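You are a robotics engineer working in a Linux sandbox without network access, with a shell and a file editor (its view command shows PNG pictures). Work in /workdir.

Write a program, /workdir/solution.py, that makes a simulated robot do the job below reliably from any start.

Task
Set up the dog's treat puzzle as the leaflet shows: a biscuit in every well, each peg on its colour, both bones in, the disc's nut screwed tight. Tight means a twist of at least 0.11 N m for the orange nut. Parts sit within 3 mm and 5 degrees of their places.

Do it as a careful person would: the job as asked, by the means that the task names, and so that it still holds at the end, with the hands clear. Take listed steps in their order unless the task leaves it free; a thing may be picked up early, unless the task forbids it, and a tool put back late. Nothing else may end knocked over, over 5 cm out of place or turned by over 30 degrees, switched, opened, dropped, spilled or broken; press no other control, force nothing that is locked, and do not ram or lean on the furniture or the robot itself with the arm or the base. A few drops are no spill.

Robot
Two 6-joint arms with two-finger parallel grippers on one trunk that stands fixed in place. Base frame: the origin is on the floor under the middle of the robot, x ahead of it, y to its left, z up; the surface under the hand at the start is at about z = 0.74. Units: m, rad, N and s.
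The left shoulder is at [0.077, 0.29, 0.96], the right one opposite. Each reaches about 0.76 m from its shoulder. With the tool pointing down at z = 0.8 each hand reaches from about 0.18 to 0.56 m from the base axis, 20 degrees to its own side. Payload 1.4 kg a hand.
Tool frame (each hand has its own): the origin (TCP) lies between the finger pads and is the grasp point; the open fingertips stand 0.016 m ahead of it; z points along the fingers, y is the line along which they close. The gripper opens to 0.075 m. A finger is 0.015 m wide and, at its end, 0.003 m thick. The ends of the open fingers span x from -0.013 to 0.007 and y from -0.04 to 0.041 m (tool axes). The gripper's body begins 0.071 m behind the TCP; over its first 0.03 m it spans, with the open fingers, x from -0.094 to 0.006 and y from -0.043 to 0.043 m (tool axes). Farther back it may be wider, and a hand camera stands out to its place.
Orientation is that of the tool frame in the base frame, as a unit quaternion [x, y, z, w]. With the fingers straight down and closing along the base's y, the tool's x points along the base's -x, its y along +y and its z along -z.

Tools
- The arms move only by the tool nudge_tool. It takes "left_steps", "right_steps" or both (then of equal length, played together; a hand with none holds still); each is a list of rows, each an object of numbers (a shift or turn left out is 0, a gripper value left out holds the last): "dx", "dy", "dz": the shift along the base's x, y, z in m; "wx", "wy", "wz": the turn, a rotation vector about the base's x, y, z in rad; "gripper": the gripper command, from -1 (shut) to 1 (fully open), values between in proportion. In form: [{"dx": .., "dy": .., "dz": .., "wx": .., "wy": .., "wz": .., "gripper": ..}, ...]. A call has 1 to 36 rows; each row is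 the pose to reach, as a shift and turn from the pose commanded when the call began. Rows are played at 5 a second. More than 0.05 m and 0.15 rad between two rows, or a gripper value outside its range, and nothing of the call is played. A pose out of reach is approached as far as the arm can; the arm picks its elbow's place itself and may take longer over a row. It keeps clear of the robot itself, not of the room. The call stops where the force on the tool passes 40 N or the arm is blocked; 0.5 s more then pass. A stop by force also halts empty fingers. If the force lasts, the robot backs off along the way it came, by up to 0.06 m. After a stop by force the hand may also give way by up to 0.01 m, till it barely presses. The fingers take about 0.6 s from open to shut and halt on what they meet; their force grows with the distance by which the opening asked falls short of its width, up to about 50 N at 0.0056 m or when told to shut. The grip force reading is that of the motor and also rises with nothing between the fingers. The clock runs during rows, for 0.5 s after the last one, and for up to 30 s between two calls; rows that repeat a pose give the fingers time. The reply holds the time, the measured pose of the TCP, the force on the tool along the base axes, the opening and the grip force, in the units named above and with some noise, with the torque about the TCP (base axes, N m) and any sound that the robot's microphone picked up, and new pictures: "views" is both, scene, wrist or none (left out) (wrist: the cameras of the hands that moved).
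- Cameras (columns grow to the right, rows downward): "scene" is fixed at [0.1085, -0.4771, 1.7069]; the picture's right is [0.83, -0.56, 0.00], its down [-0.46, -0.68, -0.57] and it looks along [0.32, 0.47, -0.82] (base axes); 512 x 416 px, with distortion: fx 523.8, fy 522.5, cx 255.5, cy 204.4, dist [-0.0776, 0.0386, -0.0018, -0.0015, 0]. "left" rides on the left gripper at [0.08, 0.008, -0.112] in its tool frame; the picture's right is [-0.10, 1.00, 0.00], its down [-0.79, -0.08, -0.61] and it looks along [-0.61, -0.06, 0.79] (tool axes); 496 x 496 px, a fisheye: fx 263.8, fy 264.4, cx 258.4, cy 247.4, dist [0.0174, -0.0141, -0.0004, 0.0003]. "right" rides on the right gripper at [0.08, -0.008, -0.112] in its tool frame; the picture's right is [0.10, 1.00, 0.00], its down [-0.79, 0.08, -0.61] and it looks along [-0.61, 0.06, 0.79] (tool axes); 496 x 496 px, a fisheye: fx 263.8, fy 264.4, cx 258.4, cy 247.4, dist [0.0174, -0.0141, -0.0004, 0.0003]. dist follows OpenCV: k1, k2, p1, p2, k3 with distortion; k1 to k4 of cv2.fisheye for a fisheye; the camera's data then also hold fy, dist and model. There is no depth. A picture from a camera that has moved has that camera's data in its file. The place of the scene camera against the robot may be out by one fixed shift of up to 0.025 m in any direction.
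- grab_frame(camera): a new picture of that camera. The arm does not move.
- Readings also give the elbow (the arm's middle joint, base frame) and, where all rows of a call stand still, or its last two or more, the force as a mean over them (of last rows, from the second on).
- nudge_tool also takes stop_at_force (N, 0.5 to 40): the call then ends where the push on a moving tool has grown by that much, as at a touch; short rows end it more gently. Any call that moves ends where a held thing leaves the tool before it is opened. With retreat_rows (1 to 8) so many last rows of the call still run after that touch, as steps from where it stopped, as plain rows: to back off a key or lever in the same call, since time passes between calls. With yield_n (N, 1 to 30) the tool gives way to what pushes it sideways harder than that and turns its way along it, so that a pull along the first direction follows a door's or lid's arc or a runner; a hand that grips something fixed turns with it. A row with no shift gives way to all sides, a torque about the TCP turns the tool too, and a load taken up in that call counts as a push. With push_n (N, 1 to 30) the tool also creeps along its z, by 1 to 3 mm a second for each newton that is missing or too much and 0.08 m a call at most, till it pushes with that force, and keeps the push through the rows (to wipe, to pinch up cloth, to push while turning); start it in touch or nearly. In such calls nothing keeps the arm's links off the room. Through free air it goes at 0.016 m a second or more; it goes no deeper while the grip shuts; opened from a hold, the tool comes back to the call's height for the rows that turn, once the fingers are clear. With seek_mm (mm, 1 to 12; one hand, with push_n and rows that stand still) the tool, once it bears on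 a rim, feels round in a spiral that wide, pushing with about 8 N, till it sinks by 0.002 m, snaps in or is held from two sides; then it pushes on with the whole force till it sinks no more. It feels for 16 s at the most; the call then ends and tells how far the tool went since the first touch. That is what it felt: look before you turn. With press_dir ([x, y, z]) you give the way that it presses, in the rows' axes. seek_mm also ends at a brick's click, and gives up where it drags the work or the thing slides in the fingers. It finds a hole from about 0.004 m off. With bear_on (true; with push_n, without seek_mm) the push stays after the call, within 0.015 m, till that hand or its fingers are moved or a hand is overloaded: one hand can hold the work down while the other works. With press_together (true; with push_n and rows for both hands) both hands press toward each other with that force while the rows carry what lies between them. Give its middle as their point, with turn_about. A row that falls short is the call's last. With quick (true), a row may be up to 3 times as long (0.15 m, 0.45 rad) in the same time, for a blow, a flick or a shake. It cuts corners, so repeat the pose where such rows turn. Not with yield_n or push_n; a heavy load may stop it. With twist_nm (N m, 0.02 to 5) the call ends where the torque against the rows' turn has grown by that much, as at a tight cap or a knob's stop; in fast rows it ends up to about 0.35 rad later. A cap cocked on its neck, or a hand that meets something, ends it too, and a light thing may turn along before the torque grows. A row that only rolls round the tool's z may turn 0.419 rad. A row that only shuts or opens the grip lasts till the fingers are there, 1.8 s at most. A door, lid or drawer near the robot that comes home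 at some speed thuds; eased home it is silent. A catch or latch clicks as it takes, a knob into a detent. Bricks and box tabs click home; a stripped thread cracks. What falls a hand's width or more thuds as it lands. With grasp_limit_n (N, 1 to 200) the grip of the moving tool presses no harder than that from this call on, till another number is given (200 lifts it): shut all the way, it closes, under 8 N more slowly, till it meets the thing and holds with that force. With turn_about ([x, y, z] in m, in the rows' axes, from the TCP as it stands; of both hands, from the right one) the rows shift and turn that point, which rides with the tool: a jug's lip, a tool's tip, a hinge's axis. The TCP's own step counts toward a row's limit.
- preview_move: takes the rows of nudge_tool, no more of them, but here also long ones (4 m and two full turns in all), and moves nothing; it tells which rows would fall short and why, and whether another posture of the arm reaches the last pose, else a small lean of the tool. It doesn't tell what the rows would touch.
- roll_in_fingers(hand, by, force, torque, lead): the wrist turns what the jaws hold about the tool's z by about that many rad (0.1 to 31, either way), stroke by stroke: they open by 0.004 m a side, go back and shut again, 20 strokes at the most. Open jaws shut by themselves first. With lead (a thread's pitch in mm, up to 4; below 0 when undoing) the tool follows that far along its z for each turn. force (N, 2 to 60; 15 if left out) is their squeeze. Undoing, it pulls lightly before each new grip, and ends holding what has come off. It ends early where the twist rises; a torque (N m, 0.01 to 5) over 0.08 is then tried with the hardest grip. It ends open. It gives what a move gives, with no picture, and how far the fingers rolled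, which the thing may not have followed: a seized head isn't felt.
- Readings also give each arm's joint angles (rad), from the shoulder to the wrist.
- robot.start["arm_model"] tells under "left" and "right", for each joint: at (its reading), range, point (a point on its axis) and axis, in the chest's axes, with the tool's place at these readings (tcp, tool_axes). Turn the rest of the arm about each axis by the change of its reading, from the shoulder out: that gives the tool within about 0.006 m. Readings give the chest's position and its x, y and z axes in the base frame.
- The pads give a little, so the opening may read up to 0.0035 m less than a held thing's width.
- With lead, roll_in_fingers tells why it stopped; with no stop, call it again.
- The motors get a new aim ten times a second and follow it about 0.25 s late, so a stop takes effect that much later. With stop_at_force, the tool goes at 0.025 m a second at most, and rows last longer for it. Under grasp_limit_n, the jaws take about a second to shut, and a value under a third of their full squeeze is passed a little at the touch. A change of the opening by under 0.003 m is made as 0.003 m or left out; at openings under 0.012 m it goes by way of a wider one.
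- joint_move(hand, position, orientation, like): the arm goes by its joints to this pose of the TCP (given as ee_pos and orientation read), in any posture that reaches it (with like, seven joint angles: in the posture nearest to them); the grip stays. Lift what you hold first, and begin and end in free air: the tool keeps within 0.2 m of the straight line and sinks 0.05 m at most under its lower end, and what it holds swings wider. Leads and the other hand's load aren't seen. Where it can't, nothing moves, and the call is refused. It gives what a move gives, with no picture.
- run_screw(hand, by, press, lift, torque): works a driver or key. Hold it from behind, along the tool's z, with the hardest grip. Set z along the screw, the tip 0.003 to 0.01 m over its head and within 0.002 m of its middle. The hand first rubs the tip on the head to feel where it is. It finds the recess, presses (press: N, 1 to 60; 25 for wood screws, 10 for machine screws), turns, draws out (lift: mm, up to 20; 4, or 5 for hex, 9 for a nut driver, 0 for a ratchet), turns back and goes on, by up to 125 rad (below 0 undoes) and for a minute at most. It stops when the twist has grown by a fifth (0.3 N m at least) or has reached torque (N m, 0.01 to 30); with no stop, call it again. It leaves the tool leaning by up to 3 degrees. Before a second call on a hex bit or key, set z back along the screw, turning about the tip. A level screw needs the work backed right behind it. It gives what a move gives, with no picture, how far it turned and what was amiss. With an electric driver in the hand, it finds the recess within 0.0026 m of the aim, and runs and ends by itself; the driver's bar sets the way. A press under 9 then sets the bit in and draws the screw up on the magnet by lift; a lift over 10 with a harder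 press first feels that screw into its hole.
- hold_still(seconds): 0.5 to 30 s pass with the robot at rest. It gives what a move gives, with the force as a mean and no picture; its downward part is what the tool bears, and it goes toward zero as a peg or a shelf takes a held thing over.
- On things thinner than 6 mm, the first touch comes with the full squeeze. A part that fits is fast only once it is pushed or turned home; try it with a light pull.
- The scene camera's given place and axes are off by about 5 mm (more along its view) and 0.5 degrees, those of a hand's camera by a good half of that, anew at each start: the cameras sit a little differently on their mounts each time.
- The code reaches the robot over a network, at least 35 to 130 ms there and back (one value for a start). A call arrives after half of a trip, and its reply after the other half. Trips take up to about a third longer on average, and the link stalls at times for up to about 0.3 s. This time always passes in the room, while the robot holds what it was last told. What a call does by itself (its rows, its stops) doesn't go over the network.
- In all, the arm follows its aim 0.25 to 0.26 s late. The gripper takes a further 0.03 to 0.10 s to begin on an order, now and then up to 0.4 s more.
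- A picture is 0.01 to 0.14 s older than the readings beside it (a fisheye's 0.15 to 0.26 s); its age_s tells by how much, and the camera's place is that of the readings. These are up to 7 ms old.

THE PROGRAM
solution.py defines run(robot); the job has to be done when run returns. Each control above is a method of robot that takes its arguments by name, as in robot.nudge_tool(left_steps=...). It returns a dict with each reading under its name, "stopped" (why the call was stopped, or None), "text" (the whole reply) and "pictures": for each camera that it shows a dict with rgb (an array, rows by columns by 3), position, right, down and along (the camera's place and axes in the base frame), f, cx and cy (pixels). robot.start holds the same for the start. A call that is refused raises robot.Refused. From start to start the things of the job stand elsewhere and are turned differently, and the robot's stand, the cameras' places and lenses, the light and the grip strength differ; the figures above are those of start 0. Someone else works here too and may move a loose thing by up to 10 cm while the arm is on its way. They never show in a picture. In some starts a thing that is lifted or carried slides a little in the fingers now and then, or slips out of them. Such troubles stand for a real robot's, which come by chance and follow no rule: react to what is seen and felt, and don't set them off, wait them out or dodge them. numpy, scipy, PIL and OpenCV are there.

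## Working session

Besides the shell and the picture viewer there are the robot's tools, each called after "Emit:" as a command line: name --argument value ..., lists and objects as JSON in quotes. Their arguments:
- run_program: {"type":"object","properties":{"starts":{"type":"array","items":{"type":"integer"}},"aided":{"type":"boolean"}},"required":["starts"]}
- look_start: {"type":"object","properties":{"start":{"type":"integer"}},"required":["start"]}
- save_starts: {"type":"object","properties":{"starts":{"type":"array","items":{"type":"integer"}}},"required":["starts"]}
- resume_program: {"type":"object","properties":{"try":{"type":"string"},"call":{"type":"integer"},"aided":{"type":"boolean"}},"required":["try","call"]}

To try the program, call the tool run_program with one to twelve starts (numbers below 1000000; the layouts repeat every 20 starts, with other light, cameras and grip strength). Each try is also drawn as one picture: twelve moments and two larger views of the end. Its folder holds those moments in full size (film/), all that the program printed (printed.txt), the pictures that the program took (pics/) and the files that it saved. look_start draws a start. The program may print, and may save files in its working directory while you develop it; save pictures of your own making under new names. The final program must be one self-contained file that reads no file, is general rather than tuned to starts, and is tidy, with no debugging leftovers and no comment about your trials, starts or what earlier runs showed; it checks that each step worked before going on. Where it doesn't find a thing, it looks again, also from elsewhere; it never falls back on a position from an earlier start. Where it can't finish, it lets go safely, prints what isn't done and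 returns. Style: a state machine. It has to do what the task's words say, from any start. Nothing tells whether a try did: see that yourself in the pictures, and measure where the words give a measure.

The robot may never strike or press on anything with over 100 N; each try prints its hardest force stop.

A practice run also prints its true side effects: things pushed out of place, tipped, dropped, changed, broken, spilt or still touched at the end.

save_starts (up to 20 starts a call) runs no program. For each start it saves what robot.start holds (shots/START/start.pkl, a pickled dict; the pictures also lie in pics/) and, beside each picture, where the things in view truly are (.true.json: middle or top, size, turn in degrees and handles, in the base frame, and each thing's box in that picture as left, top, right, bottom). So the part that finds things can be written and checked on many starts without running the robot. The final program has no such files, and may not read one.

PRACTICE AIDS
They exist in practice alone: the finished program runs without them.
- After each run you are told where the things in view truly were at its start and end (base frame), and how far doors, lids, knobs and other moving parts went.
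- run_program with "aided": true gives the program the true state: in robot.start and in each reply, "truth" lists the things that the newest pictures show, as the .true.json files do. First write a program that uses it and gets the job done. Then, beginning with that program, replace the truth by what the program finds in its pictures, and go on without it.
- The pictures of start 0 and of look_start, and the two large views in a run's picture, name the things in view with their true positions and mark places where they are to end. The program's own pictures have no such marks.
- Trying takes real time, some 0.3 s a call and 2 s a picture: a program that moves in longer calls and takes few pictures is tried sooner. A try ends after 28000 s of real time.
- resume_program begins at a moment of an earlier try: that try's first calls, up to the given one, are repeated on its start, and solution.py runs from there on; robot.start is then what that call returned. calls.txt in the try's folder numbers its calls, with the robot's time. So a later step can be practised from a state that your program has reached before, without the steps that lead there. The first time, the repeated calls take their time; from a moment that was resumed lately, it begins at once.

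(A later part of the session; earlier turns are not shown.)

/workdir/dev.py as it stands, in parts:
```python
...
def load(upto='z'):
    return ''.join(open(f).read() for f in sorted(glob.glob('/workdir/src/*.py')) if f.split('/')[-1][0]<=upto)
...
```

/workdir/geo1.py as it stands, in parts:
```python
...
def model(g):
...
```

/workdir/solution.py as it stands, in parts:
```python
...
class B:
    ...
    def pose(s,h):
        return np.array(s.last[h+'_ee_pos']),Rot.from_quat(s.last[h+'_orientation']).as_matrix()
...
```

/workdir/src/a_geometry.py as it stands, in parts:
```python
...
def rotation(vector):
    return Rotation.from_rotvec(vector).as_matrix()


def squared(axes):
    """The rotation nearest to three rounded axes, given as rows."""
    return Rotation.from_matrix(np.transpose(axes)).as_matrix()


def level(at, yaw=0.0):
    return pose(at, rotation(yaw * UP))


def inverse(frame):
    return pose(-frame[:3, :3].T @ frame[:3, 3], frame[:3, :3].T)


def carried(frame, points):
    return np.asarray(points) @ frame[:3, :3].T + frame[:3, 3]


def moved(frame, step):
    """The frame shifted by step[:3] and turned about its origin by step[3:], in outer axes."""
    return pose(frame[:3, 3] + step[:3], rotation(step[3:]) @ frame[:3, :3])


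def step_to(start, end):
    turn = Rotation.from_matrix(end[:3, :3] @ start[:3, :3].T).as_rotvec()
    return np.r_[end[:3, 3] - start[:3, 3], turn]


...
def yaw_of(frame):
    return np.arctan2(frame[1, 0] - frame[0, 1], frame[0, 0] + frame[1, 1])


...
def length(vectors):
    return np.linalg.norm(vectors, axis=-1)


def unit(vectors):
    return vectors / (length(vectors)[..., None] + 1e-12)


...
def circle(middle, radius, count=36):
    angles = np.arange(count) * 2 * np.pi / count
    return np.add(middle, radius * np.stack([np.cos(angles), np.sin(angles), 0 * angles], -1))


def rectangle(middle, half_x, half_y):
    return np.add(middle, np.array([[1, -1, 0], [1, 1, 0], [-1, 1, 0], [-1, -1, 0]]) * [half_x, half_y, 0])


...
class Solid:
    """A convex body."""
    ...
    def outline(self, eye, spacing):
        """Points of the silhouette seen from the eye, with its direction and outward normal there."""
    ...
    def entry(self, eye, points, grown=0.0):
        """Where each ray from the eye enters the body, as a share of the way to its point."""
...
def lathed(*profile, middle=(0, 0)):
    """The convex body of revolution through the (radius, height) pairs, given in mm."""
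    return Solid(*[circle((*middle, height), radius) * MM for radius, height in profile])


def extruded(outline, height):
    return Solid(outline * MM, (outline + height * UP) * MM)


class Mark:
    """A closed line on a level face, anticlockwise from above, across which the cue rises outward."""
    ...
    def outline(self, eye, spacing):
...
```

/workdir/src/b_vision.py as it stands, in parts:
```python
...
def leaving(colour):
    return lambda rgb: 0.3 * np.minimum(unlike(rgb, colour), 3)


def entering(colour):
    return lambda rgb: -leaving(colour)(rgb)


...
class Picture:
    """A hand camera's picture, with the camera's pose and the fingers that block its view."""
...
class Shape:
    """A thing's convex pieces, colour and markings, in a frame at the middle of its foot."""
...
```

```bash
cd /workdir; df -h . | tail -1; cat > src/c_shapes.py <<'EOF'


# ---------------------------------------------------------------- the puzzle, in mm

BOARD_HALF = (110, 150)
BOARD_THICK = 38
SEAT_DEPTH = 6
WELL_RADIUS = 17.6
WELL_DEPTH = 34
SOCKET_RADIUS = 24.25
RECESS_HALF = (40, 24)
STUD_HEIGHT = 40
MAT_THICK = 8
SOCKETS = {"blue": (68, 110), "yellow": (0, 110), "red": (-68, 110)}
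RECESSES = [(52, -110), (-52, -110)]
DISC_WELLS = [(30, 30), (30, -30), (-30, 30), (-30, -30)]
WELLS = [*SOCKETS.values(), *DISC_WELLS, *RECESSES]


class BoardShape(Shape):
    """The puzzle's base, in a frame at the foot of its stud with y toward the pegs."""

    def __init__(self):
        marks = [Mark(rectangle((0, 0, 0), *BOARD_HALF), darker)]
        marks += [Mark(circle((*well, 0 if well in DISC_WELLS else -SEAT_DEPTH), WELL_RADIUS), brighter)
                  for well in WELLS]
        marks += [Mark(rectangle((*recess, 0), *RECESS_HALF), brighter) for recess in RECESSES]
        marks += [Mark(circle((*socket, 0), 31.4, 48), leaving(colour)) for colour, socket in SOCKETS.items()]
        block = extruded(rectangle((0, 0, -BOARD_THICK), *BOARD_HALF), BOARD_THICK)
        super().__init__([block, lathed((4, 0), (4, STUD_HEIGHT))], marks)

    def lines(self, eye, spacing):
        for mark in self.marks:
            line = mark.outline(eye, 1.5 * spacing)
            yield line[:, ~self.covers(eye, line[0], 2 * MM)], mark.cue

    def covers(self, eye, points, margin=0.5 * MM):
        """Which points lie behind the stud, or under the top and not in view through an opening."""
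        sunk = points[:, 2] < -0.5 * MM
        crossing = (points + (eye - points) * (points[:, 2:] / (points[:, 2:] - eye[2])))[:, :2] / MM
        inside = np.zeros(len(points), bool)
        for middles, radius in ((DISC_WELLS, WELL_RADIUS), (SOCKETS.values(), SOCKET_RADIUS)):
            for middle in middles:
                inside |= length(crossing - middle) < radius - margin / MM
        for middle in RECESSES:
            inside |= np.all(abs(crossing - middle) < np.subtract(RECESS_HALF, margin / MM), 1)
        beneath = sunk & np.all(abs(crossing) < BOARD_HALF, 1) & ~inside
        block, stud = self.solids
        behind = sunk & (block.gap(points) > 0) & (block.entry(eye, points) < 1)
        return beneath | behind | (stud.entry(eye, points, margin) < 1)


def peg_shape(colour):
    foot = lathed((21.7, 0), (23.5, 1.5), (23.5, 10), (22.5, 12.1), (17, 23.6))
    return Shape([foot, lathed((17, 23.6), (16.6, 40.5), (15.2, 42))], colour=colour)


def disc_shape():
    angles = np.linspace(-26, 26, 12) * DEG
    arc = np.stack([np.cos(angles), np.sin(angles), 0 * angles], -1)
    window = Mark(np.vstack([60.8 * arc, 23.8 * arc[::-1]]) + 6 * UP, entering("green"), wall=6)
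    plate = Solid(circle((0, 0, 0), 70, 90) * MM, circle((0, 0, 6), 70, 90) * MM)
    return Shape([plate, lathed((16, 6), (16, 26))], [window, Mark(circle((0, 0, 26), 4.5), brighter)], "green")


def bone_shape():
    """The lid's length lies along x."""
    knuckles = [lathed((8, 6), (8, 24), middle=(x, y)) for x in (25, -25) for y in (5.8, -5.8)]
    shaft = extruded(rectangle((0, 0, 6), 25, 9), 18)
    return Shape([extruded(rectangle((0, 0, 0), 39, 23), 6), shaft, *knuckles], colour="cream")


def finger_solids(width):
    tip = [(7.8, 0, 14.7), (-6.7, 0, 14.7), (7.8, 1.2, 14.7), (-6.7, 2, 14.7)]
    knee = [(8, 0, -14.8), (-29.6, 0.4, -14.8), (8, 6.3, -14.8), (-29.6, 10.7, -14.8)]
    root = [(8, 2.5, -57.3), (-63.6, 2.5, -57.3), (8, 23.8, -57.3), (-63.6, 32.8, -57.3)]
    sides = [[(np.array(ring) * MM + [0, width / 2, 0]) * [1, side, 1] for ring in (tip, knee, root)]
             for side in (1, -1)]
    return [Solid(*rings[k:k + 2]) for rings in sides for k in (0, 1)]


class FingertipShape(Shape):
    """The ends of the open fingers, in the tool's frame."""

    def lines(self, eye, spacing):
        for line, _ in super().lines(eye, spacing):
            yield line[:, line[0][:, 2] > -30 * MM], brighter


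BOARD = BoardShape()
BISCUIT = Shape([lathed((8.5, 0), (10, 1.8), (10, 16.2), (8.5, 18))],
                [Mark(circle((0, 0, 18), 5.5), less_red), Mark(circle((0, 0, 0), 5.5), less_red, facing=-1)], "crust")
NUT = Shape([lathed((16, 0), (16, 13.6))], [Mark(circle((0, 0, 13.6), 3.9), brighter)], "orange")
DISC = disc_shape()
BONE = bone_shape()
PEGS = {colour: peg_shape(colour) for colour in SOCKETS}
OPEN_WIDTH = 75 * MM
FINGERTIPS = FingertipShape(finger_solids(OPEN_WIDTH))
HAND_BODY = extruded(rectangle((-45, 0, -112), 53, 75), 55)
EOF
cat > src/d_arms.py <<'EOF'


# ---------------------------------------------------------------- arms

JOINTS = [0, 1, 3, 4, 5, 6]
LINK_MASSES = [1.47, 0.98, 0.87, 0.7]
ROW_TIME = 0.2

# What makes a hand's true pose differ from its reading, with the usual value and spread of each part.
ZERO, SAG, PLAY, DRIFT, STAND, MOUNT = (slice(k, k + 6) for k in range(0, 36, 6))
USUAL_FAULTS = np.array([0, 5, 0, 8, 0, 0, 0, 0.7, 0.5, 5, 4, 0, -2.4, -0.8, -0.4, -0.2, -1.2, -0.5,
                         0, 0, 0, 0, 0, 0, 4, 0, 0, 0, -17, 0, 0, 0, 0, 0, 0, 0]) / 1000
FAULT_SPREADS = np.array([10, 12, 12, 30, 35, 40, 0.01, 0.5, 2, 4, 4, 0.01, 0.5, 0.6, 0.6, 0.5, 0.4, 0.4,
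                          0.8, 0.8, 1, 1.2, 1.2, 1.2, 6, 3, 2, 3, 6, 2, 3, 3, 3, 6, 6, 6]) / 1000


class Arm:
    """An arm's chain of joints, as its motors read it."""

    def __init__(self, model, chest):
        self.rest = np.array(model["at"])[JOINTS]
        self.limits = np.array(model["range"])[JOINTS]
        self.points = np.array(model["point"])[JOINTS] + chest
        self.axes = unit(np.array(model["axis"])[JOINTS])
        self.tool = pose(np.add(model["tcp"], chest), squared(model["tool_axes"]))

    def chain(self, angles):
        """The tool's pose, and each joint's place and axis."""
        frame, points, axes = np.eye(4), [], []
        for point, axis, turn in zip(self.points, self.axes, rotation(self.axes * (angles - self.rest)[:, None])):
            points.append(carried(frame, point))
            axes.append(frame[:3, :3] @ axis)
            frame = frame @ pose(point - turn @ point, turn)
        return frame @ self.tool, np.array(points), np.array(axes)

    def jacobian(self, angles, point):
        _, points, axes = self.chain(angles)
        return np.vstack([np.cross(axes, point - points).T, axes.T])

    def weight_torques(self, angles):
        tool, points, axes = self.chain(angles)
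        middles = [points[1:3].mean(0), points[2:4].mean(0), points[4], points[5] + 0.04 * tool[:3, 2]]
        return np.array([sum(axes[joint] @ np.cross(middles[link] - points[joint], -9.81 * LINK_MASSES[link] * UP)
                             for link in range(int(np.clip(joint - 1, 0, 3)), 4)) for joint in range(6)])

    def solve(self, target, angles):
        """The joint angles for a pose, and whether they reach it with room to spare."""
        scale = np.array([1, 1, 1, 0.2, 0.2, 0.2])
        low, high = (self.limits + [[0.1, -0.1], [0.1, -0.1], [0.3, -0.1], [0.1, -0.08], [0.1, -0.1], [0.1, -0.1]]).T
        for _ in range(25):
            tool, points, axes = self.chain(angles)
            miss = scale * step_to(tool, target)
            if length(miss) < 2e-5:
                return angles, bool(np.all((angles > low) & (angles < high)))
            slopes = scale[:, None] * np.vstack([np.cross(axes, tool[:3, 3] - points).T, axes.T])
            step = np.linalg.solve(slopes.T @ slopes + 1e-5 * np.eye(6), slopes.T @ miss)
            angles = np.clip(angles + step * min(1, 0.5 / abs(step).max()), *self.limits.T)
        return angles, False


class Calibration:
    """A Kalman filter over both arms' faults and the board's place (x, y, z, yaw)."""

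    BOARD_PART = slice(72, 76)

    def __init__(self):
        self.values = np.r_[USUAL_FAULTS, USUAL_FAULTS, np.zeros(4)]
        self.covariance = np.diag(np.r_[FAULT_SPREADS, FAULT_SPREADS, np.ones(4)] ** 2)

    @property
    def board(self):
        return level(self.values[self.BOARD_PART][:3], self.values[self.BOARD_PART][3])

    def restart_board(self, frame, spreads):
        self.values[self.BOARD_PART] = np.r_[frame[:3, 3], yaw_of(frame)]
        self.covariance[self.BOARD_PART, self.BOARD_PART] += np.diag(np.square(spreads))

    def travel(self, hand, turns):
        """The drift, which no model explains, is renewed as the joints turn."""
        index = np.arange(76)[hand.slot][DRIFT]
        kept = np.exp(-0.02 - length(turns) / 0.3)
        self.values[index] *= kept
        self.covariance[index] *= kept
        self.covariance[:, index] *= kept
        self.covariance[index, index] += (1 - kept ** 2) * FAULT_SPREADS[DRIFT] ** 2

    def absorb(self, miss, slopes, information, floor):
        noise = np.linalg.inv(information + 1e-3 * np.eye(6)) + np.diag(np.square(floor))
        gain = self.covariance @ slopes.T @ np.linalg.inv(slopes @ self.covariance @ slopes.T + noise)
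        self.values += gain @ miss
        self.covariance -= gain @ slopes @ self.covariance
        self.covariance = (self.covariance + self.covariance.T) / 2

    def board_slopes(self, hand):
        """How the board's pose, as the hand's camera sees it, changes with the filter's values."""
        slopes = np.zeros((6, 76))
        slopes[:, hand.slot] = -hand.camera_slopes(self.board[:3, 3])
        slopes[:, self.BOARD_PART] = np.eye(6)[:, [0, 1, 2, 5]]
        return slopes

    def board_spread(self, hand):
        slopes = self.board_slopes(hand)
        return np.sqrt(np.diag(slopes @ self.covariance @ slopes.T))

    def see_board(self, hand, fit):
        seen = hand.camera @ inverse(fit.picture.camera) @ fit.pose
        self.absorb(step_to(self.board, seen), self.board_slopes(hand), fit.information, [1e-4] * 3 + [5e-4] * 3)

    def see_fingers(self, hand, fit):
        """The fit's poses are in the tool's frame."""
        slopes = np.zeros((6, 76))
        slopes[:, hand.slot][:, MOUNT] = -np.eye(6)
        slopes[:, hand.slot][:3, MOUNT][:, 3:] = np.cross(np.eye(3), hand.mount[:3, 3]).T
        self.absorb(step_to(np.eye(4), fit.pose), slopes, fit.information, [3e-4] * 3 + [5e-3] * 3)


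class Stopped(Exception):
    """A move met something on its way."""


class Hand:
    """Moves one hand in true poses and takes its pictures."""

    def __init__(self, robot, side, calibration):
        self.robot, self.side, self.calibration = robot, side, calibration
        self.slot = slice(0, 36) if side == "left" else slice(36, 72)
        start = robot.start
        self.arm = Arm(start["arm_model"][side], start["chest position"])
        self.shoulder = self.arm.points[0]
        self.angles, self.slack = self.arm.rest, np.zeros(6)
        self.gains = np.ones(3)
        self.read(start)
        camera = start["pictures"][side]
        camera = pose(camera["position"], squared([camera["right"], camera["down"], camera["along"]]))
        self.nominal_mount = inverse(self.reading) @ camera
        self.command, self.lag = self.reading, np.zeros(6)

    def read(self, reply):
        side = self.side
        angles = np.array(reply[side + "_joint angles"])[JOINTS]
        tool = self.arm.chain(angles)[0]
        slopes = self.arm.jacobian(angles, tool[:3, 3])[:3]
        angles += slopes.T @ np.linalg.solve(slopes @ slopes.T + 0.01 * np.eye(3), reply[side + "_ee_pos"] - tool[:3, 3])
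        self.calibration.travel(self, angles - self.angles)
        self.slack = np.clip(self.slack + (angles - self.angles) / 0.003, -1, 1)
        self.angles = angles
        self.reading = self.arm.chain(angles)[0]
        self.torques = self.arm.weight_torques(angles)
        self.width = reply[side + "_width"]
        self.force = np.array(reply.get(side + "_mean force", reply[side + "_ft_force"]))
        self.twist = reply[side + "_torque"][2]
        self.reply = reply

    # ---- true poses

    @property
    def faults(self):
        return self.calibration.values[self.slot]

    def true_angles(self, angles, torques, slack):
        faults = self.faults
        return angles + faults[ZERO] + faults[SAG] * torques + faults[PLAY] * slack + faults[DRIFT]

    @property
    def stand(self):
        return moved(pose(self.shoulder), self.faults[STAND]) @ pose(-self.shoulder)

    @property
    def mount(self):
        return moved(self.nominal_mount, self.faults[MOUNT])

    @property
    def tool(self):
        return self.stand @ self.arm.chain(self.true_angles(self.angles, self.torques, self.slack))[0]

    @property
    def camera(self):
        return self.tool @ self.mount

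    def camera_slopes(self, point):
        """How a point that rides with the camera shifts and turns with each fault."""
        joints = self.arm.jacobian(self.true_angles(self.angles, self.torques, self.slack), point)

        def rigid(axes, pivot):
            return np.block([[axes, np.cross(axes.T, point - pivot).T], [np.zeros((3, 3)), axes]])

        return np.hstack([joints, joints * self.torques, joints * self.slack, joints,
                          rigid(np.eye(3), self.shoulder), rigid(self.tool[:3, :3], self.camera[:3, 3])])

    def angles_for(self, target):
        """The readings at which the tool truly has this pose, and whether it is in easy reach."""
        true, _ = self.arm.solve(inverse(self.stand) @ target, self.angles)
        angles = 2 * true - self.true_angles(true, self.arm.weight_torques(true), self.slack)
        return self.arm.solve(self.arm.chain(angles)[0], angles)

    def reaches(self, target):
        true, reached = self.arm.solve(inverse(self.stand) @ target, self.angles)
        return reached and self.arm.solve(self.arm.chain(2 * true - self.true_angles(
            true, self.arm.weight_torques(true), 0))[0], true)[1]

    def heading_to(self, point):
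        return np.arctan2(*(point - self.shoulder)[1::-1])

    # ---- moves

    def play(self, commands, grip=None, **options):
        """Runs the rows to these commanded poses. Returns why the robot stopped, if it did."""
        for first in range(0, len(commands), 36):
            rows = [dict(zip(("dx", "dy", "dz", "wx", "wy", "wz"), step_to(self.command, command).tolist()))
                    for command in commands[first:first + 36]]
            if grip is not None:
                rows[0]["gripper"] = float(np.clip(2 * grip / OPEN_WIDTH - 1, -1, 1))
            self.read(self.robot.nudge_tool(**{self.side + "_steps": rows}, **options))
            self.command = commands[first:first + 36][-1]
            if self.reply["stopped"] or "out of reach" in self.reply["text"]:
                self.command, self.lag = self.reading, np.zeros(6)
                return self.reply["stopped"] or "out of reach"
        return None

    def rows_through(self, targets, speed):
        """Commanded poses for a path that starts and ends gently."""
        corners = [self.command] + [moved(self.arm.chain(self.angles_for(target)[0])[0], self.lag)
                                    for target in targets]
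        steps = np.array([step_to(*pair) for pair in zip(corners, corners[1:])])
        ends = np.cumsum(np.maximum(length(steps[:, :3]), 0.27 * length(steps[:, 3:])) + 1e-6)
        count = int(np.ceil(ends[-1] / (speed * ROW_TIME) + 1.3))
        paces = np.minimum(np.minimum(np.arange(count), np.arange(count)[::-1]) / 2 + 0.5, 1)
        rows = []
        for way in np.cumsum(paces) / paces.sum() * ends[-1]:
            k = min(np.searchsorted(ends, way), len(steps) - 1)
            rows.append(moved(corners[k], steps[k] * (1 - (ends[k] - way) / np.diff(ends, prepend=0)[k])))
        return rows

    def go(self, *targets, speed=0.16, grip=None, **options):
        """Moves through true poses in free air."""
        rows = self.rows_through(targets, speed)
        reason = self.play(rows + rows[-1:], grip, **options)
        if reason:
            raise Stopped(reason)

    def settle(self, target, across=1 * MM, upright=1.5 * MM, tries=6):
        """Corrects what friction and tremor leave of a move."""
        for _ in range(tries):
            miss = step_to(self.tool, target)
            if length(miss[:2]) < across and abs(miss[2]) < upright:
                return True
            self.lag = np.clip(self.lag + 0.6 * miss, *np.outer([-1, 1], [8 * MM] * 3 + [2 * DEG] * 3))
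            self.go(target, speed=0.02)
        return False

    def grip(self, width, force=None):
        options = {} if force is None else {"grasp_limit_n": force}
        self.play([self.command] * 2, width, **options)

    def picture(self):
        reply = self.robot.grab_frame(camera=self.side)
        fingers = [(self.mount, solid) for solid in (*finger_solids(self.width), HAND_BODY)]
        return Picture(reply["pictures"][self.side], self.camera, self.gains, fingers)
EOF
cat > hook.py <<'EOF'


# ---- development only: keeps the replies for replay
_run = run
def run(robot):
    import pickle, traceback
    log = []
    def strip(r):
        r = dict(r)
        if r.get('pictures'): r['pictures'] = {k: {a: b for a, b in v.items() if a != 'rgb'} for k, v in r['pictures'].items()}
        return r
    class Tap:
        start = robot.start
        Refused = robot.Refused
        def __getattr__(self, name):
            def call(**kw):
                try: r = getattr(robot, name)(**kw)
                except robot.Refused as e:
                    log.append((name, kw, {'refused': str(e)})); raise
                log.append((name, kw, strip(r))); globals()['CALLS'] = len(log); globals()['LAST'] = r
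                if r.get('truth'): globals()['TRUTH'] = r['truth']
                return r
            return call
    log.append(('start', {}, strip(robot.start)))
    try: _run(Tap())
    finally: pickle.dump(log, open('log.pkl', 'wb'))
EOF
cat > replay.py <<'EOF'
import pickle, glob, cv2
class End(BaseException): pass
class Replay:
    class Refused(Exception): pass
    def __init__(s,run,stop=None):
        s.log=pickle.load(open(f'/workdir/runs/{run}/log.pkl','rb')); s.i=0; s.stop=stop; s.env=None
        files={c:sorted(glob.glob(f'/workdir/runs/{run}/pics/*_{c}.png')) for c in('left','right','scene')}
        for n,kw,r in s.log:
            for c,v in (r.get('pictures') or {}).items(): v['file']=files[c].pop(0)
        s.start=s.get(0)
    def get(s,i):
        r=dict(s.log[i][2])
        if r.get('pictures'): r['pictures']={c:dict(v,rgb=cv2.imread(v['file'])[:,:,::-1].copy()) for c,v in r['pictures'].items()}
        return r
    def __getattr__(s,name):
        def call(**kw):
            s.i+=1
            if s.i>=len(s.log) or (s.stop and s.i>s.stop): raise End('end')
            if s.log[s.i][0]!=name: raise End(f'diverged at {s.i}: {name} vs {s.log[s.i][0]}')
            if 'refused' in s.log[s.i][2]: raise s.Refused(s.log[s.i][2]['refused'])
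            r=s.get(s.i)
            if s.env is not None:
                s.env['CALLS']=s.i+1; s.env['LAST']=r
                if r.get('truth'): s.env['TRUTH']=r['truth']
            return r
        return call
EOF
cat > mk.sh <<'EOF'
#!/bin/bash
# mk.sh [experiment file]: builds solution.py with the logging hook
cd /workdir; cat src/*.py $1 hook.py > solution.py; python3 -c "exec(open('solution.py').read())"
EOF
chmod +x mk.sh
```

```text
/dev/vda        252G  1.8G   80G   3% /
```

```bash
cd /workdir && ls -la . src runs && cat mk.sh hook.py && cat src/a_geometry.py
```

```text
.:
total 108
drwxr-xr-x  8 agent agent 4096 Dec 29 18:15 .
drwxr-xr-x 22 root  root  4096 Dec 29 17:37 ..
-rw-r--r--  1 agent agent 1922 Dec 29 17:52 cam.py
-rw-r--r--  1 agent agent  893 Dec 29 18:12 dev.py
-rw-r--r--  1 agent agent 1876 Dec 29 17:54 edge.py
-rw-r--r--  1 agent agent 1697 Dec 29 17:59 errm.py
-rw-r--r--  1 agent agent 2296 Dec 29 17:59 errm2.py
-rw-r--r--  1 agent agent 2767 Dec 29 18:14 fing.py
-rw-r--r--  1 agent agent 1010 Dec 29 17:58 fr.py
-rw-r--r--  1 agent agent 1118 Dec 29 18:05 fr2.py
-rw-r--r--  1 agent agent 1188 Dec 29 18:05 fr3.py
-rw-r--r--  1 agent agent 4108 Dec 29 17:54 geo1.py
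-rw-r--r--  1 agent agent 1777 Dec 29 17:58 geo2.py
-rw-r--r--  1 agent agent  957 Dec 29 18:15 hook.py
-rw-r--r--  1 agent agent 2668 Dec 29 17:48 kin.py
-rwxr-xr-x  1 agent agent  178 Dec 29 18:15 mk.sh
drwxr-xr-x  2 agent agent 4096 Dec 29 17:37 pics
-rw-r--r--  1 agent agent 1225 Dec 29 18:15 replay.py
drwxr-xr-x 10 agent agent 4096 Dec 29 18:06 runs
drwxr-xr-x 22 agent agent 4096 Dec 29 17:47 shots
-rw-r--r--  1 agent agent  459 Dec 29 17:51 show.py
-rw-r--r--  1 agent agent 4064 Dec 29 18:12 shp.py
-rw-r--r--  1 agent agent 3895 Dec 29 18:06 solution.py
drwxr-xr-x  2 agent agent 4096 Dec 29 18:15 src
drwxr-xr-x  3 agent agent 4096 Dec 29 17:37 start0
drwxr-xr-x  2 agent agent 4096 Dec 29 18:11 tmp

runs:
total 40
drwxr-xr-x 10 agent agent 4096 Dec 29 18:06 .
drwxr-xr-x  8 agent agent 4096 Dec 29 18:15 ..
drwxr-xr-x  4 agent agent 4096 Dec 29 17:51 002_start0
drwxr-xr-x  4 agent agent 4096 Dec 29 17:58 003_start0
drwxr-xr-x  4 agent agent 4096 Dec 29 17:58 003_start1
drwxr-xr-x  4 agent agent 4096 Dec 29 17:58 003_start2
drwxr-xr-x  4 agent agent 4096 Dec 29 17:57 003_start3
drwxr-xr-x  4 agent agent 4096 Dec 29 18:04 004_start2
drwxr-xr-x  4 agent agent 4096 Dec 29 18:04 004_start5
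drwxr-xr-x  4 agent agent 4096 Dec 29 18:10 005_start5

src:
total 48
drwxr-xr-x 2 agent agent  4096 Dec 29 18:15 .
drwxr-xr-x 8 agent agent  4096 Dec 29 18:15 ..
-rw-r--r-- 1 agent agent  5788 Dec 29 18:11 a_geometry.py
-rw-r--r-- 1 agent agent  9336 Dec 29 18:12 b_vision.py
-rw-r--r-- 1 agent agent  4510 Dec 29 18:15 c_shapes.py
-rw-r--r-- 1 agent agent 12229 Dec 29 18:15 d_arms.py
#!/bin/bash
# mk.sh [experiment file]: builds solution.py with the logging hook
cd /workdir; cat src/*.py $1 hook.py > solution.py; python3 -c "exec(open('solution.py').read())"


# ---- development only: keeps the replies for replay
_run = run
def run(robot):
    import pickle, traceback
    log = []
    def strip(r):
        r = dict(r)
        if r.get('pictures'): r['pictures'] = {k: {a: b for a, b in v.items() if a != 'rgb'} for k, v in r['pictures'].items()}
        return r
    class Tap:
        start = robot.start
        Refused = robot.Refused
        def __getattr__(self, name):
            def call(**kw):
                try: r = getattr(robot, name)(**kw)
                except robot.Refused as e:
                    log.append((name, kw, {'refused': str(e)})); raise
                log.append((name, kw, strip(r))); globals()['CALLS'] = len(log); globals()['LAST'] = r
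                if r.get('truth'): globals()['TRUTH'] = r['truth']
                return r
            return call
    log.append(('start', {}, strip(robot.start)))
    try: _run(Tap())
    finally: pickle.dump(log, open('log.pkl', 'wb'))
import cv2
import numpy as np
from scipy.spatial import ConvexHull
from scipy.spatial.transform import Rotation

MM = 0.001
DEG = np.pi / 180
UP = np.array([0.0, 0.0, 1.0])


# ---------------------------------------------------------------- poses (4 x 4 matrices)

def pose(at=(0, 0, 0), axes=None):
    matrix = np.eye(4)
    matrix[:3, 3] = at
    if axes is not None:
        matrix[:3, :3] = axes
    return matrix


def rotation(vector):
    return Rotation.from_rotvec(vector).as_matrix()


def squared(axes):
    """The rotation nearest to three rounded axes, given as rows."""
    return Rotation.from_matrix(np.transpose(axes)).as_matrix()


def level(at, yaw=0.0):
    return pose(at, rotation(yaw * UP))


def inverse(frame):
    return pose(-frame[:3, :3].T @ frame[:3, 3], frame[:3, :3].T)


def carried(frame, points):
    return np.asarray(points) @ frame[:3, :3].T + frame[:3, 3]


def moved(frame, step):
    """The frame shifted by step[:3] and turned about its origin by step[3:], in outer axes."""
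    return pose(frame[:3, 3] + step[:3], rotation(step[3:]) @ frame[:3, :3])


def step_to(start, end):
    turn = Rotation.from_matrix(end[:3, :3] @ start[:3, :3].T).as_rotvec()
    return np.r_[end[:3, 3] - start[:3, 3], turn]


def raised(frame, height):
    return pose(frame[:3, 3] + height * UP, frame[:3, :3])


def yaw_of(frame):
    return np.arctan2(frame[1, 0] - frame[0, 1], frame[0, 0] + frame[1, 1])


def lean_of(frame):
    return np.arccos(np.clip(frame[2, 2], -1, 1))


def wrapped(angle, period=2 * np.pi):
    return (angle + period / 2) % period - period / 2


def length(vectors):
    return np.linalg.norm(vectors, axis=-1)


def unit(vectors):
    return vectors / (length(vectors)[..., None] + 1e-12)


def tool_axes(heading, tilt):
    """Fingers that close level and lean from straight down by tilt toward the heading."""
    return rotation(heading * UP) @ rotation([0, -tilt, 0]) @ np.diag([-1.0, 1.0, -1.0])


# ---------------------------------------------------------------- shapes

def circle(middle, radius, count=36):
    angles = np.arange(count) * 2 * np.pi / count
    return np.add(middle, radius * np.stack([np.cos(angles), np.sin(angles), 0 * angles], -1))


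def rectangle(middle, half_x, half_y):
    return np.add(middle, np.array([[1, -1, 0], [1, 1, 0], [-1, 1, 0], [-1, -1, 0]]) * [half_x, half_y, 0])


def dotted(starts, ends, spacing):
    """Evenly spaced points on the line segments, with the index of each one's segment."""
    spans = length(ends - starts)
    totals = np.cumsum(spans)
    marks = np.arange(spacing / 2, totals[-1], spacing)
    index = np.searchsorted(totals, marks)
    back = (totals[index] - marks) / spans[index]
    return ends[index] + back[:, None] * (starts - ends)[index], index


class Solid:
    """A convex body."""

    def __init__(self, *point_sets):
        self.points = np.vstack(point_sets)
        hull = ConvexHull(self.points)
        self.planes, face = np.unique(hull.equations.round(7), axis=0, return_inverse=True)
        edges = [(*np.delete(hull.simplices[i], k), face[i], face[j])
                 for i, neighbours in enumerate(hull.neighbors) for k, j in enumerate(neighbours)
                 if face[i] < face[j]]
        self.edges = np.array(edges)

    def outline(self, eye, spacing):
        """Points of the silhouette seen from the eye, with its direction and outward normal there."""
        faces_eye = self.planes[:, :3] @ eye + self.planes[:, 3] > 0
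        edges = self.edges[faces_eye[self.edges[:, 2]] != faces_eye[self.edges[:, 3]]]
        if not len(edges):
            return np.zeros((3, 0, 3))
        starts, ends = self.points[edges[:, 0]], self.points[edges[:, 1]]
        points, index = dotted(starts, ends, spacing)
        along = unit(ends - starts)[index]
        outward = unit(np.cross(along, points - eye))
        outward *= np.sign(np.sum(outward * (points - self.points.mean(0)), 1))[:, None]
        return np.array([points, along, outward])

    def entry(self, eye, points, grown=0.0):
        """Where each ray from the eye enters the body, as a share of the way to its point."""
        gap = self.planes[:, :3] @ eye + self.planes[:, 3] - grown
        rate = (points - eye) @ self.planes[:, :3].T
        share = -gap / np.where(abs(rate) < 1e-12, 1e-12, rate)
        enters = np.where(rate < 0, share, 0).max(1)
        leaves = np.where(rate >= 0, share, np.inf).min(1)
        return np.where(enters < leaves, enters, np.inf)

    def gap(self, points):
        """About how far the points are outside the body; below zero inside."""
        return (points @ self.planes[:, :3].T + self.planes[:, 3]).max(1)


def lathed(*profile, middle=(0, 0)):
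    """The convex body of revolution through the (radius, height) pairs, given in mm."""
    return Solid(*[circle((*middle, height), radius) * MM for radius, height in profile])


def extruded(outline, height):
    return Solid(outline * MM, (outline + height * UP) * MM)


class Mark:
    """A closed line on a level face, anticlockwise from above, across which the cue rises outward."""

    def __init__(self, corners, cue, facing=1, wall=0):
        self.starts = np.asarray(corners) * MM
        self.ends = np.roll(self.starts, -1, 0)
        self.cue, self.facing, self.wall = cue, facing, wall * MM

    def outline(self, eye, spacing):
        if self.facing * unit(eye - self.starts.mean(0))[2] < 0.2:
            return np.zeros((3, 0, 3))
        points, index = dotted(self.starts, self.ends, spacing)
        along = unit(self.ends - self.starts)[index]
        outward = np.cross(along, UP)
        wall_shows = np.sum(outward * (eye - points), 1) < 0
        return np.array([points - np.outer(wall_shows, self.facing * self.wall * UP), along, outward])
```

```bash
cd /workdir && cat src/b_vision.py src/c_shapes.py
```

```text
# ---------------------------------------------------------------- colours

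# Shares of red and blue in each surface's colour, once the camera is balanced on the wood.
WOOD = (0.460, 0.203)
TINTS = {"red": (0.690, 0.135), "yellow": (0.545, 0.075), "blue": (0.170, 0.530), "green": (0.270, 0.275),
         "orange": (0.620, 0.085), "crust": (0.525, 0.135), "marrow": (0.590, 0.175), "cream": (0.385, 0.268)}


def tint_of(rgb):
    return (rgb[..., ::2] + 2) / (rgb.sum(-1, keepdims=True) + 6)


def unlike(rgb, colour):
    """How far colours are from the named one; 1 is the edge of what may still be it."""
    full = np.subtract(TINTS[colour], 1 / 3)
    seen = tint_of(rgb) - 1 / 3
    strength = np.clip(seen @ full / (full @ full), 0.8, 1.15)
    return length(seen - strength[..., None] * full) / (0.015 + 0.13 * length(full))


def brighter(rgb):
    return np.log(rgb.mean(-1) + 10)


def darker(rgb):
    return -brighter(rgb)


def leaving(colour):
    return lambda rgb: 0.3 * np.minimum(unlike(rgb, colour), 3)


def entering(colour):
    return lambda rgb: -leaving(colour)(rgb)


def redder(rgb):
    return 2 * np.log((rgb[..., 0] + 6) / (rgb[..., 1] + 6))


def less_red(rgb):
    return -redder(rgb)


# ---------------------------------------------------------------- pictures

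class Picture:
    """A hand camera's picture, with the camera's pose and the fingers that block its view."""

    def __init__(self, data, camera, gains=1.0, fingers=()):
        self.rgb = (data["rgb"] * gains).astype(np.float32)
        self.focal = np.array([data["f"], data["fy"]])
        self.centre = np.array([data["cx"], data["cy"]])
        self.lens = np.r_[np.asarray(data["dist"])[::-1], 1]
        self.camera = camera
        self.fingers = fingers

    def pixels(self, points):
        """Where points in the camera's frame appear."""
        radius = length(points[..., :2]) + 1e-12
        angle = np.arctan2(radius, points[..., 2])
        scale = angle * np.polyval(self.lens, angle ** 2) / radius
        return points[..., :2] * scale[..., None] * self.focal + self.centre

    def rays(self, pixels):
        """The pixels' directions in the robot's frame."""
        offset = (pixels - self.centre) / self.focal
        angle = bent = length(offset) + 1e-12
        for _ in range(4):
            angle = bent / np.polyval(self.lens, angle ** 2)
        rays = np.concatenate([offset * (np.sin(angle) / bent)[..., None], np.cos(angle)[..., None]], -1)
        return rays @ self.camera[:3, :3].T

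    def on_plane(self, pixels, height):
        rays = self.rays(pixels)
        return self.camera[:3, 3] + rays * ((height - self.camera[2, 3]) / np.minimum(rays[..., 2:], -1e-3))

    def colours(self, pixels):
        grid = pixels.astype(np.float32).reshape(len(pixels), -1, 2)
        found = cv2.remap(self.rgb, grid[..., 0], grid[..., 1], cv2.INTER_LINEAR, borderMode=cv2.BORDER_REPLICATE)
        return found.reshape(*pixels.shape[:-1], 3)

    def shows(self, points):
        """Which points in the camera's frame lie within the picture and clear of the hand."""
        pixels = self.pixels(points)
        clear = np.all((pixels > 5) & (pixels < np.array(self.rgb.shape[1::-1]) - 6), -1)
        clear &= length(pixels - self.centre) < 1.05 * self.focal[0]
        for frame, solid in self.fingers:
            clear &= solid.entry(frame[:3, 3], carried(frame, points), 1 * MM) > 1
        return clear

    def edges(self, pixels, normals, cue, reach):
        """How far along each normal the best edge lies, and how strong it is."""
        offsets = np.arange(-reach - 3, reach + 3.1, 0.5)
        lines = pixels[:, None] + offsets[:, None] * normals[:, None]
        aside = 0.8 * normals[:, None, ::-1] * [1, -1]
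        profile = sum(self.colours(lines + k * aside) for k in (-1, 0, 1)) / 3
        value = cue(profile)
        rise = (value[:, 6:] + value[:, 5:-1] + value[:, 4:-2] - value[:, 2:-4] - value[:, 1:-5] - value[:, :-6]) / 3
        rise, offsets = rise[:, 3:-3], offsets[6:-6]
        best = np.argmax(rise * (1 - 0.4 * (offsets / reach) ** 2), 1)
        rows = np.arange(len(pixels))
        window = profile[rows[:, None], best[:, None] + np.arange(13)]
        change = unit(window[:, 9:12].mean(1) - window[:, 1:4].mean(1))
        slope = np.maximum(np.einsum("nsc,nc->ns", np.diff(window, axis=1), change), 0)
        places = np.arange(12) * 0.5 - 2.75
        shift = np.zeros(len(pixels))
        for _ in range(4):
            weight = slope * np.exp(-0.5 * ((places - shift[:, None]) / 1.2) ** 2)
            shift = weight @ places / (weight.sum(1) + 1e-9)
        return offsets[best] + shift, rise[rows, best]


class Shape:
    """A thing's convex pieces, colour and markings, in a frame at the middle of its foot."""

    def __init__(self, solids, marks=(), colour=None):
        self.solids, self.marks, self.colour = solids, marks, colour
        self.points = np.vstack([solid.points for solid in solids])
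        self.middle = (self.points.min(0) + self.points.max(0)) / 2
        self.height = self.points[:, 2].max()
        self.radius = length(self.points[:, :2]).max()

    def lines(self, eye, spacing):
        """The lines that should show from the eye: points, directions and outward normals, and a cue."""
        for solid in self.solids:
            line = solid.outline(eye, spacing)
            free = np.ones(line.shape[1], bool)
            for other in self.solids:
                if other is not solid:
                    free &= np.isinf(other.entry(eye, line[0], -0.1 * MM))
            yield line[:, free], leaving(self.colour)
        for mark in self.marks:
            line = mark.outline(eye, spacing)
            free = np.ones(line.shape[1], bool)
            for solid in self.solids[1:]:
                free &= solid.entry(eye, line[0], -0.3 * MM) > 1
            yield line[:, free], mark.cue


class Fit:
    """A shape matched to the edges of a picture, beginning at a guess.

    The spread says how far the guess may be off: shifts and turns in the robot's axes.
    hidden(eye, points) tells which points in the robot's frame other things cover.
    """

    def __init__(self, picture, shape, guess, spread, reaches=(5, 3, 2), hidden=None):
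        self.picture, self.shape, self.hidden = picture, shape, hidden
        self.pose, self.swell = guess, 0.0
        self.share, self.count, self.information = 0.0, 0, np.zeros((6, 6))
        stiffness = np.diag(1 / np.r_[spread, 0.15] ** 2)
        for reach in reaches:
            points, normals, targets, strong = self.measure(reach)
            if strong.sum() < 8:
                self.share = 0.0
                return
            weights = strong / (0.3 + 0.12 * reach) ** 2
            for _ in range(4):
                misses, slopes = self.misses(points, normals, targets)
                robust = weights / (1 + (misses / (0.22 * reach)) ** 2)
                normal = slopes.T * robust @ slopes
                pull = slopes.T * robust @ misses + stiffness @ np.r_[step_to(guess, self.pose), self.swell]
                step = -np.linalg.solve(normal + stiffness, pull)
                self.pose, self.swell = moved(self.pose, step[:6]), self.swell + step[6]
        self.good = strong & (abs(misses) < 0.8)
        self.count = int(self.good.sum())
        self.share = self.count / len(points)
        self.points = points
        self.information = normal[:6, :6] - np.outer(normal[6, :6], normal[6, :6]) / (normal + stiffness)[6, 6]

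    def measure(self, reach):
        picture = self.picture
        to_camera = inverse(picture.camera) @ self.pose
        eye = inverse(to_camera)[:3, 3]
        found = [(np.zeros((0, 3)), np.zeros((0, 2)), np.zeros((0, 2)), np.zeros(0, bool))]
        for line, cue in self.shape.lines(eye, 2.5 * length(eye - self.shape.middle) / picture.focal[0]):
            visible = picture.shows(carried(to_camera, line[0]))
            if self.hidden is not None:
                visible &= ~self.hidden(picture.camera[:3, 3], carried(self.pose, line[0]))
            if visible.any():
                points, along, outward = line[:, visible]
                pixels, ahead, aside = (picture.pixels(carried(to_camera, points + 0.1 * MM * way))
                                        for way in (0, along, outward))
                normals = unit((ahead - pixels)[:, ::-1] * [1, -1])
                normals *= np.sign(np.sum(normals * (aside - pixels), 1))[:, None]
                offsets, strengths = picture.edges(pixels, normals, cue, reach)
                found.append((points, normals, pixels + offsets[:, None] * normals, strengths > 0.08))
        return map(np.concatenate, zip(*found))

    def misses(self, points, normals, targets):
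        """Each edge's distance in pixels, and its change with the pose and the swell of all outlines."""
        placed = carried(self.pose, points)
        nudged = placed + 1e-6 * np.vstack([np.zeros(3), np.eye(3)])[:, None]
        pixels = self.picture.pixels(carried(inverse(self.picture.camera), nudged))
        misses = np.sum((pixels - targets) * normals, -1)
        by_shift = (misses[1:] - misses[0]).T / 1e-6
        by_turn = np.cross(placed - self.pose[:3, 3], by_shift)
        return misses[0] + self.swell, np.c_[by_shift, by_turn, np.ones(len(points))]


# ---------------------------------------------------------------- the puzzle, in mm

BOARD_HALF = (110, 150)
BOARD_THICK = 38
SEAT_DEPTH = 6
WELL_RADIUS = 17.6
WELL_DEPTH = 34
SOCKET_RADIUS = 24.25
RECESS_HALF = (40, 24)
STUD_HEIGHT = 40
MAT_THICK = 8
SOCKETS = {"blue": (68, 110), "yellow": (0, 110), "red": (-68, 110)}
RECESSES = [(52, -110), (-52, -110)]
DISC_WELLS = [(30, 30), (30, -30), (-30, 30), (-30, -30)]
WELLS = [*SOCKETS.values(), *DISC_WELLS, *RECESSES]


class BoardShape(Shape):
    """The puzzle's base, in a frame at the foot of its stud with y toward the pegs."""

    def __init__(self):
        marks = [Mark(rectangle((0, 0, 0), *BOARD_HALF), darker)]
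        marks += [Mark(circle((*well, 0 if well in DISC_WELLS else -SEAT_DEPTH), WELL_RADIUS), brighter)
                  for well in WELLS]
        marks += [Mark(rectangle((*recess, 0), *RECESS_HALF), brighter) for recess in RECESSES]
        marks += [Mark(circle((*socket, 0), 31.4, 48), leaving(colour)) for colour, socket in SOCKETS.items()]
        block = extruded(rectangle((0, 0, -BOARD_THICK), *BOARD_HALF), BOARD_THICK)
        super().__init__([block, lathed((4, 0), (4, STUD_HEIGHT))], marks)

    def lines(self, eye, spacing):
        for mark in self.marks:
            line = mark.outline(eye, 1.5 * spacing)
            yield line[:, ~self.covers(eye, line[0], 2 * MM)], mark.cue

    def covers(self, eye, points, margin=0.5 * MM):
        """Which points lie behind the stud, or under the top and not in view through an opening."""
        sunk = points[:, 2] < -0.5 * MM
        crossing = (points + (eye - points) * (points[:, 2:] / (points[:, 2:] - eye[2])))[:, :2] / MM
        inside = np.zeros(len(points), bool)
        for middles, radius in ((DISC_WELLS, WELL_RADIUS), (SOCKETS.values(), SOCKET_RADIUS)):
            for middle in middles:
                inside |= length(crossing - middle) < radius - margin / MM
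        for middle in RECESSES:
            inside |= np.all(abs(crossing - middle) < np.subtract(RECESS_HALF, margin / MM), 1)
        beneath = sunk & np.all(abs(crossing) < BOARD_HALF, 1) & ~inside
        block, stud = self.solids
        behind = sunk & (block.gap(points) > 0) & (block.entry(eye, points) < 1)
        return beneath | behind | (stud.entry(eye, points, margin) < 1)


def peg_shape(colour):
    foot = lathed((21.7, 0), (23.5, 1.5), (23.5, 10), (22.5, 12.1), (17, 23.6))
    return Shape([foot, lathed((17, 23.6), (16.6, 40.5), (15.2, 42))], colour=colour)


def disc_shape():
    angles = np.linspace(-26, 26, 12) * DEG
    arc = np.stack([np.cos(angles), np.sin(angles), 0 * angles], -1)
    window = Mark(np.vstack([60.8 * arc, 23.8 * arc[::-1]]) + 6 * UP, entering("green"), wall=6)
    plate = Solid(circle((0, 0, 0), 70, 90) * MM, circle((0, 0, 6), 70, 90) * MM)
    return Shape([plate, lathed((16, 6), (16, 26))], [window, Mark(circle((0, 0, 26), 4.5), brighter)], "green")


def bone_shape():
    """The lid's length lies along x."""
    knuckles = [lathed((8, 6), (8, 24), middle=(x, y)) for x in (25, -25) for y in (5.8, -5.8)]
    shaft = extruded(rectangle((0, 0, 6), 25, 9), 18)
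    return Shape([extruded(rectangle((0, 0, 0), 39, 23), 6), shaft, *knuckles], colour="cream")


def finger_solids(width):
    tip = [(7.8, 0, 14.7), (-6.7, 0, 14.7), (7.8, 1.2, 14.7), (-6.7, 2, 14.7)]
    knee = [(8, 0, -14.8), (-29.6, 0.4, -14.8), (8, 6.3, -14.8), (-29.6, 10.7, -14.8)]
    root = [(8, 2.5, -57.3), (-63.6, 2.5, -57.3), (8, 23.8, -57.3), (-63.6, 32.8, -57.3)]
    sides = [[(np.array(ring) * MM + [0, width / 2, 0]) * [1, side, 1] for ring in (tip, knee, root)]
             for side in (1, -1)]
    return [Solid(*rings[k:k + 2]) for rings in sides for k in (0, 1)]


class FingertipShape(Shape):
    """The ends of the open fingers, in the tool's frame."""

    def lines(self, eye, spacing):
        for line, _ in super().lines(eye, spacing):
            yield line[:, line[0][:, 2] > -30 * MM], brighter


BOARD = BoardShape()
BISCUIT = Shape([lathed((8.5, 0), (10, 1.8), (10, 16.2), (8.5, 18))],
                [Mark(circle((0, 0, 18), 5.5), less_red), Mark(circle((0, 0, 0), 5.5), less_red, facing=-1)], "crust")
NUT = Shape([lathed((16, 0), (16, 13.6))], [Mark(circle((0, 0, 13.6), 3.9), brighter)], "orange")
DISC = disc_shape()
BONE = bone_shape()
PEGS = {colour: peg_shape(colour) for colour in SOCKETS}
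OPEN_WIDTH = 75 * MM
FINGERTIPS = FingertipShape(finger_solids(OPEN_WIDTH))
HAND_BODY = extruded(rectangle((-45, 0, -112), 53, 75), 55)
```

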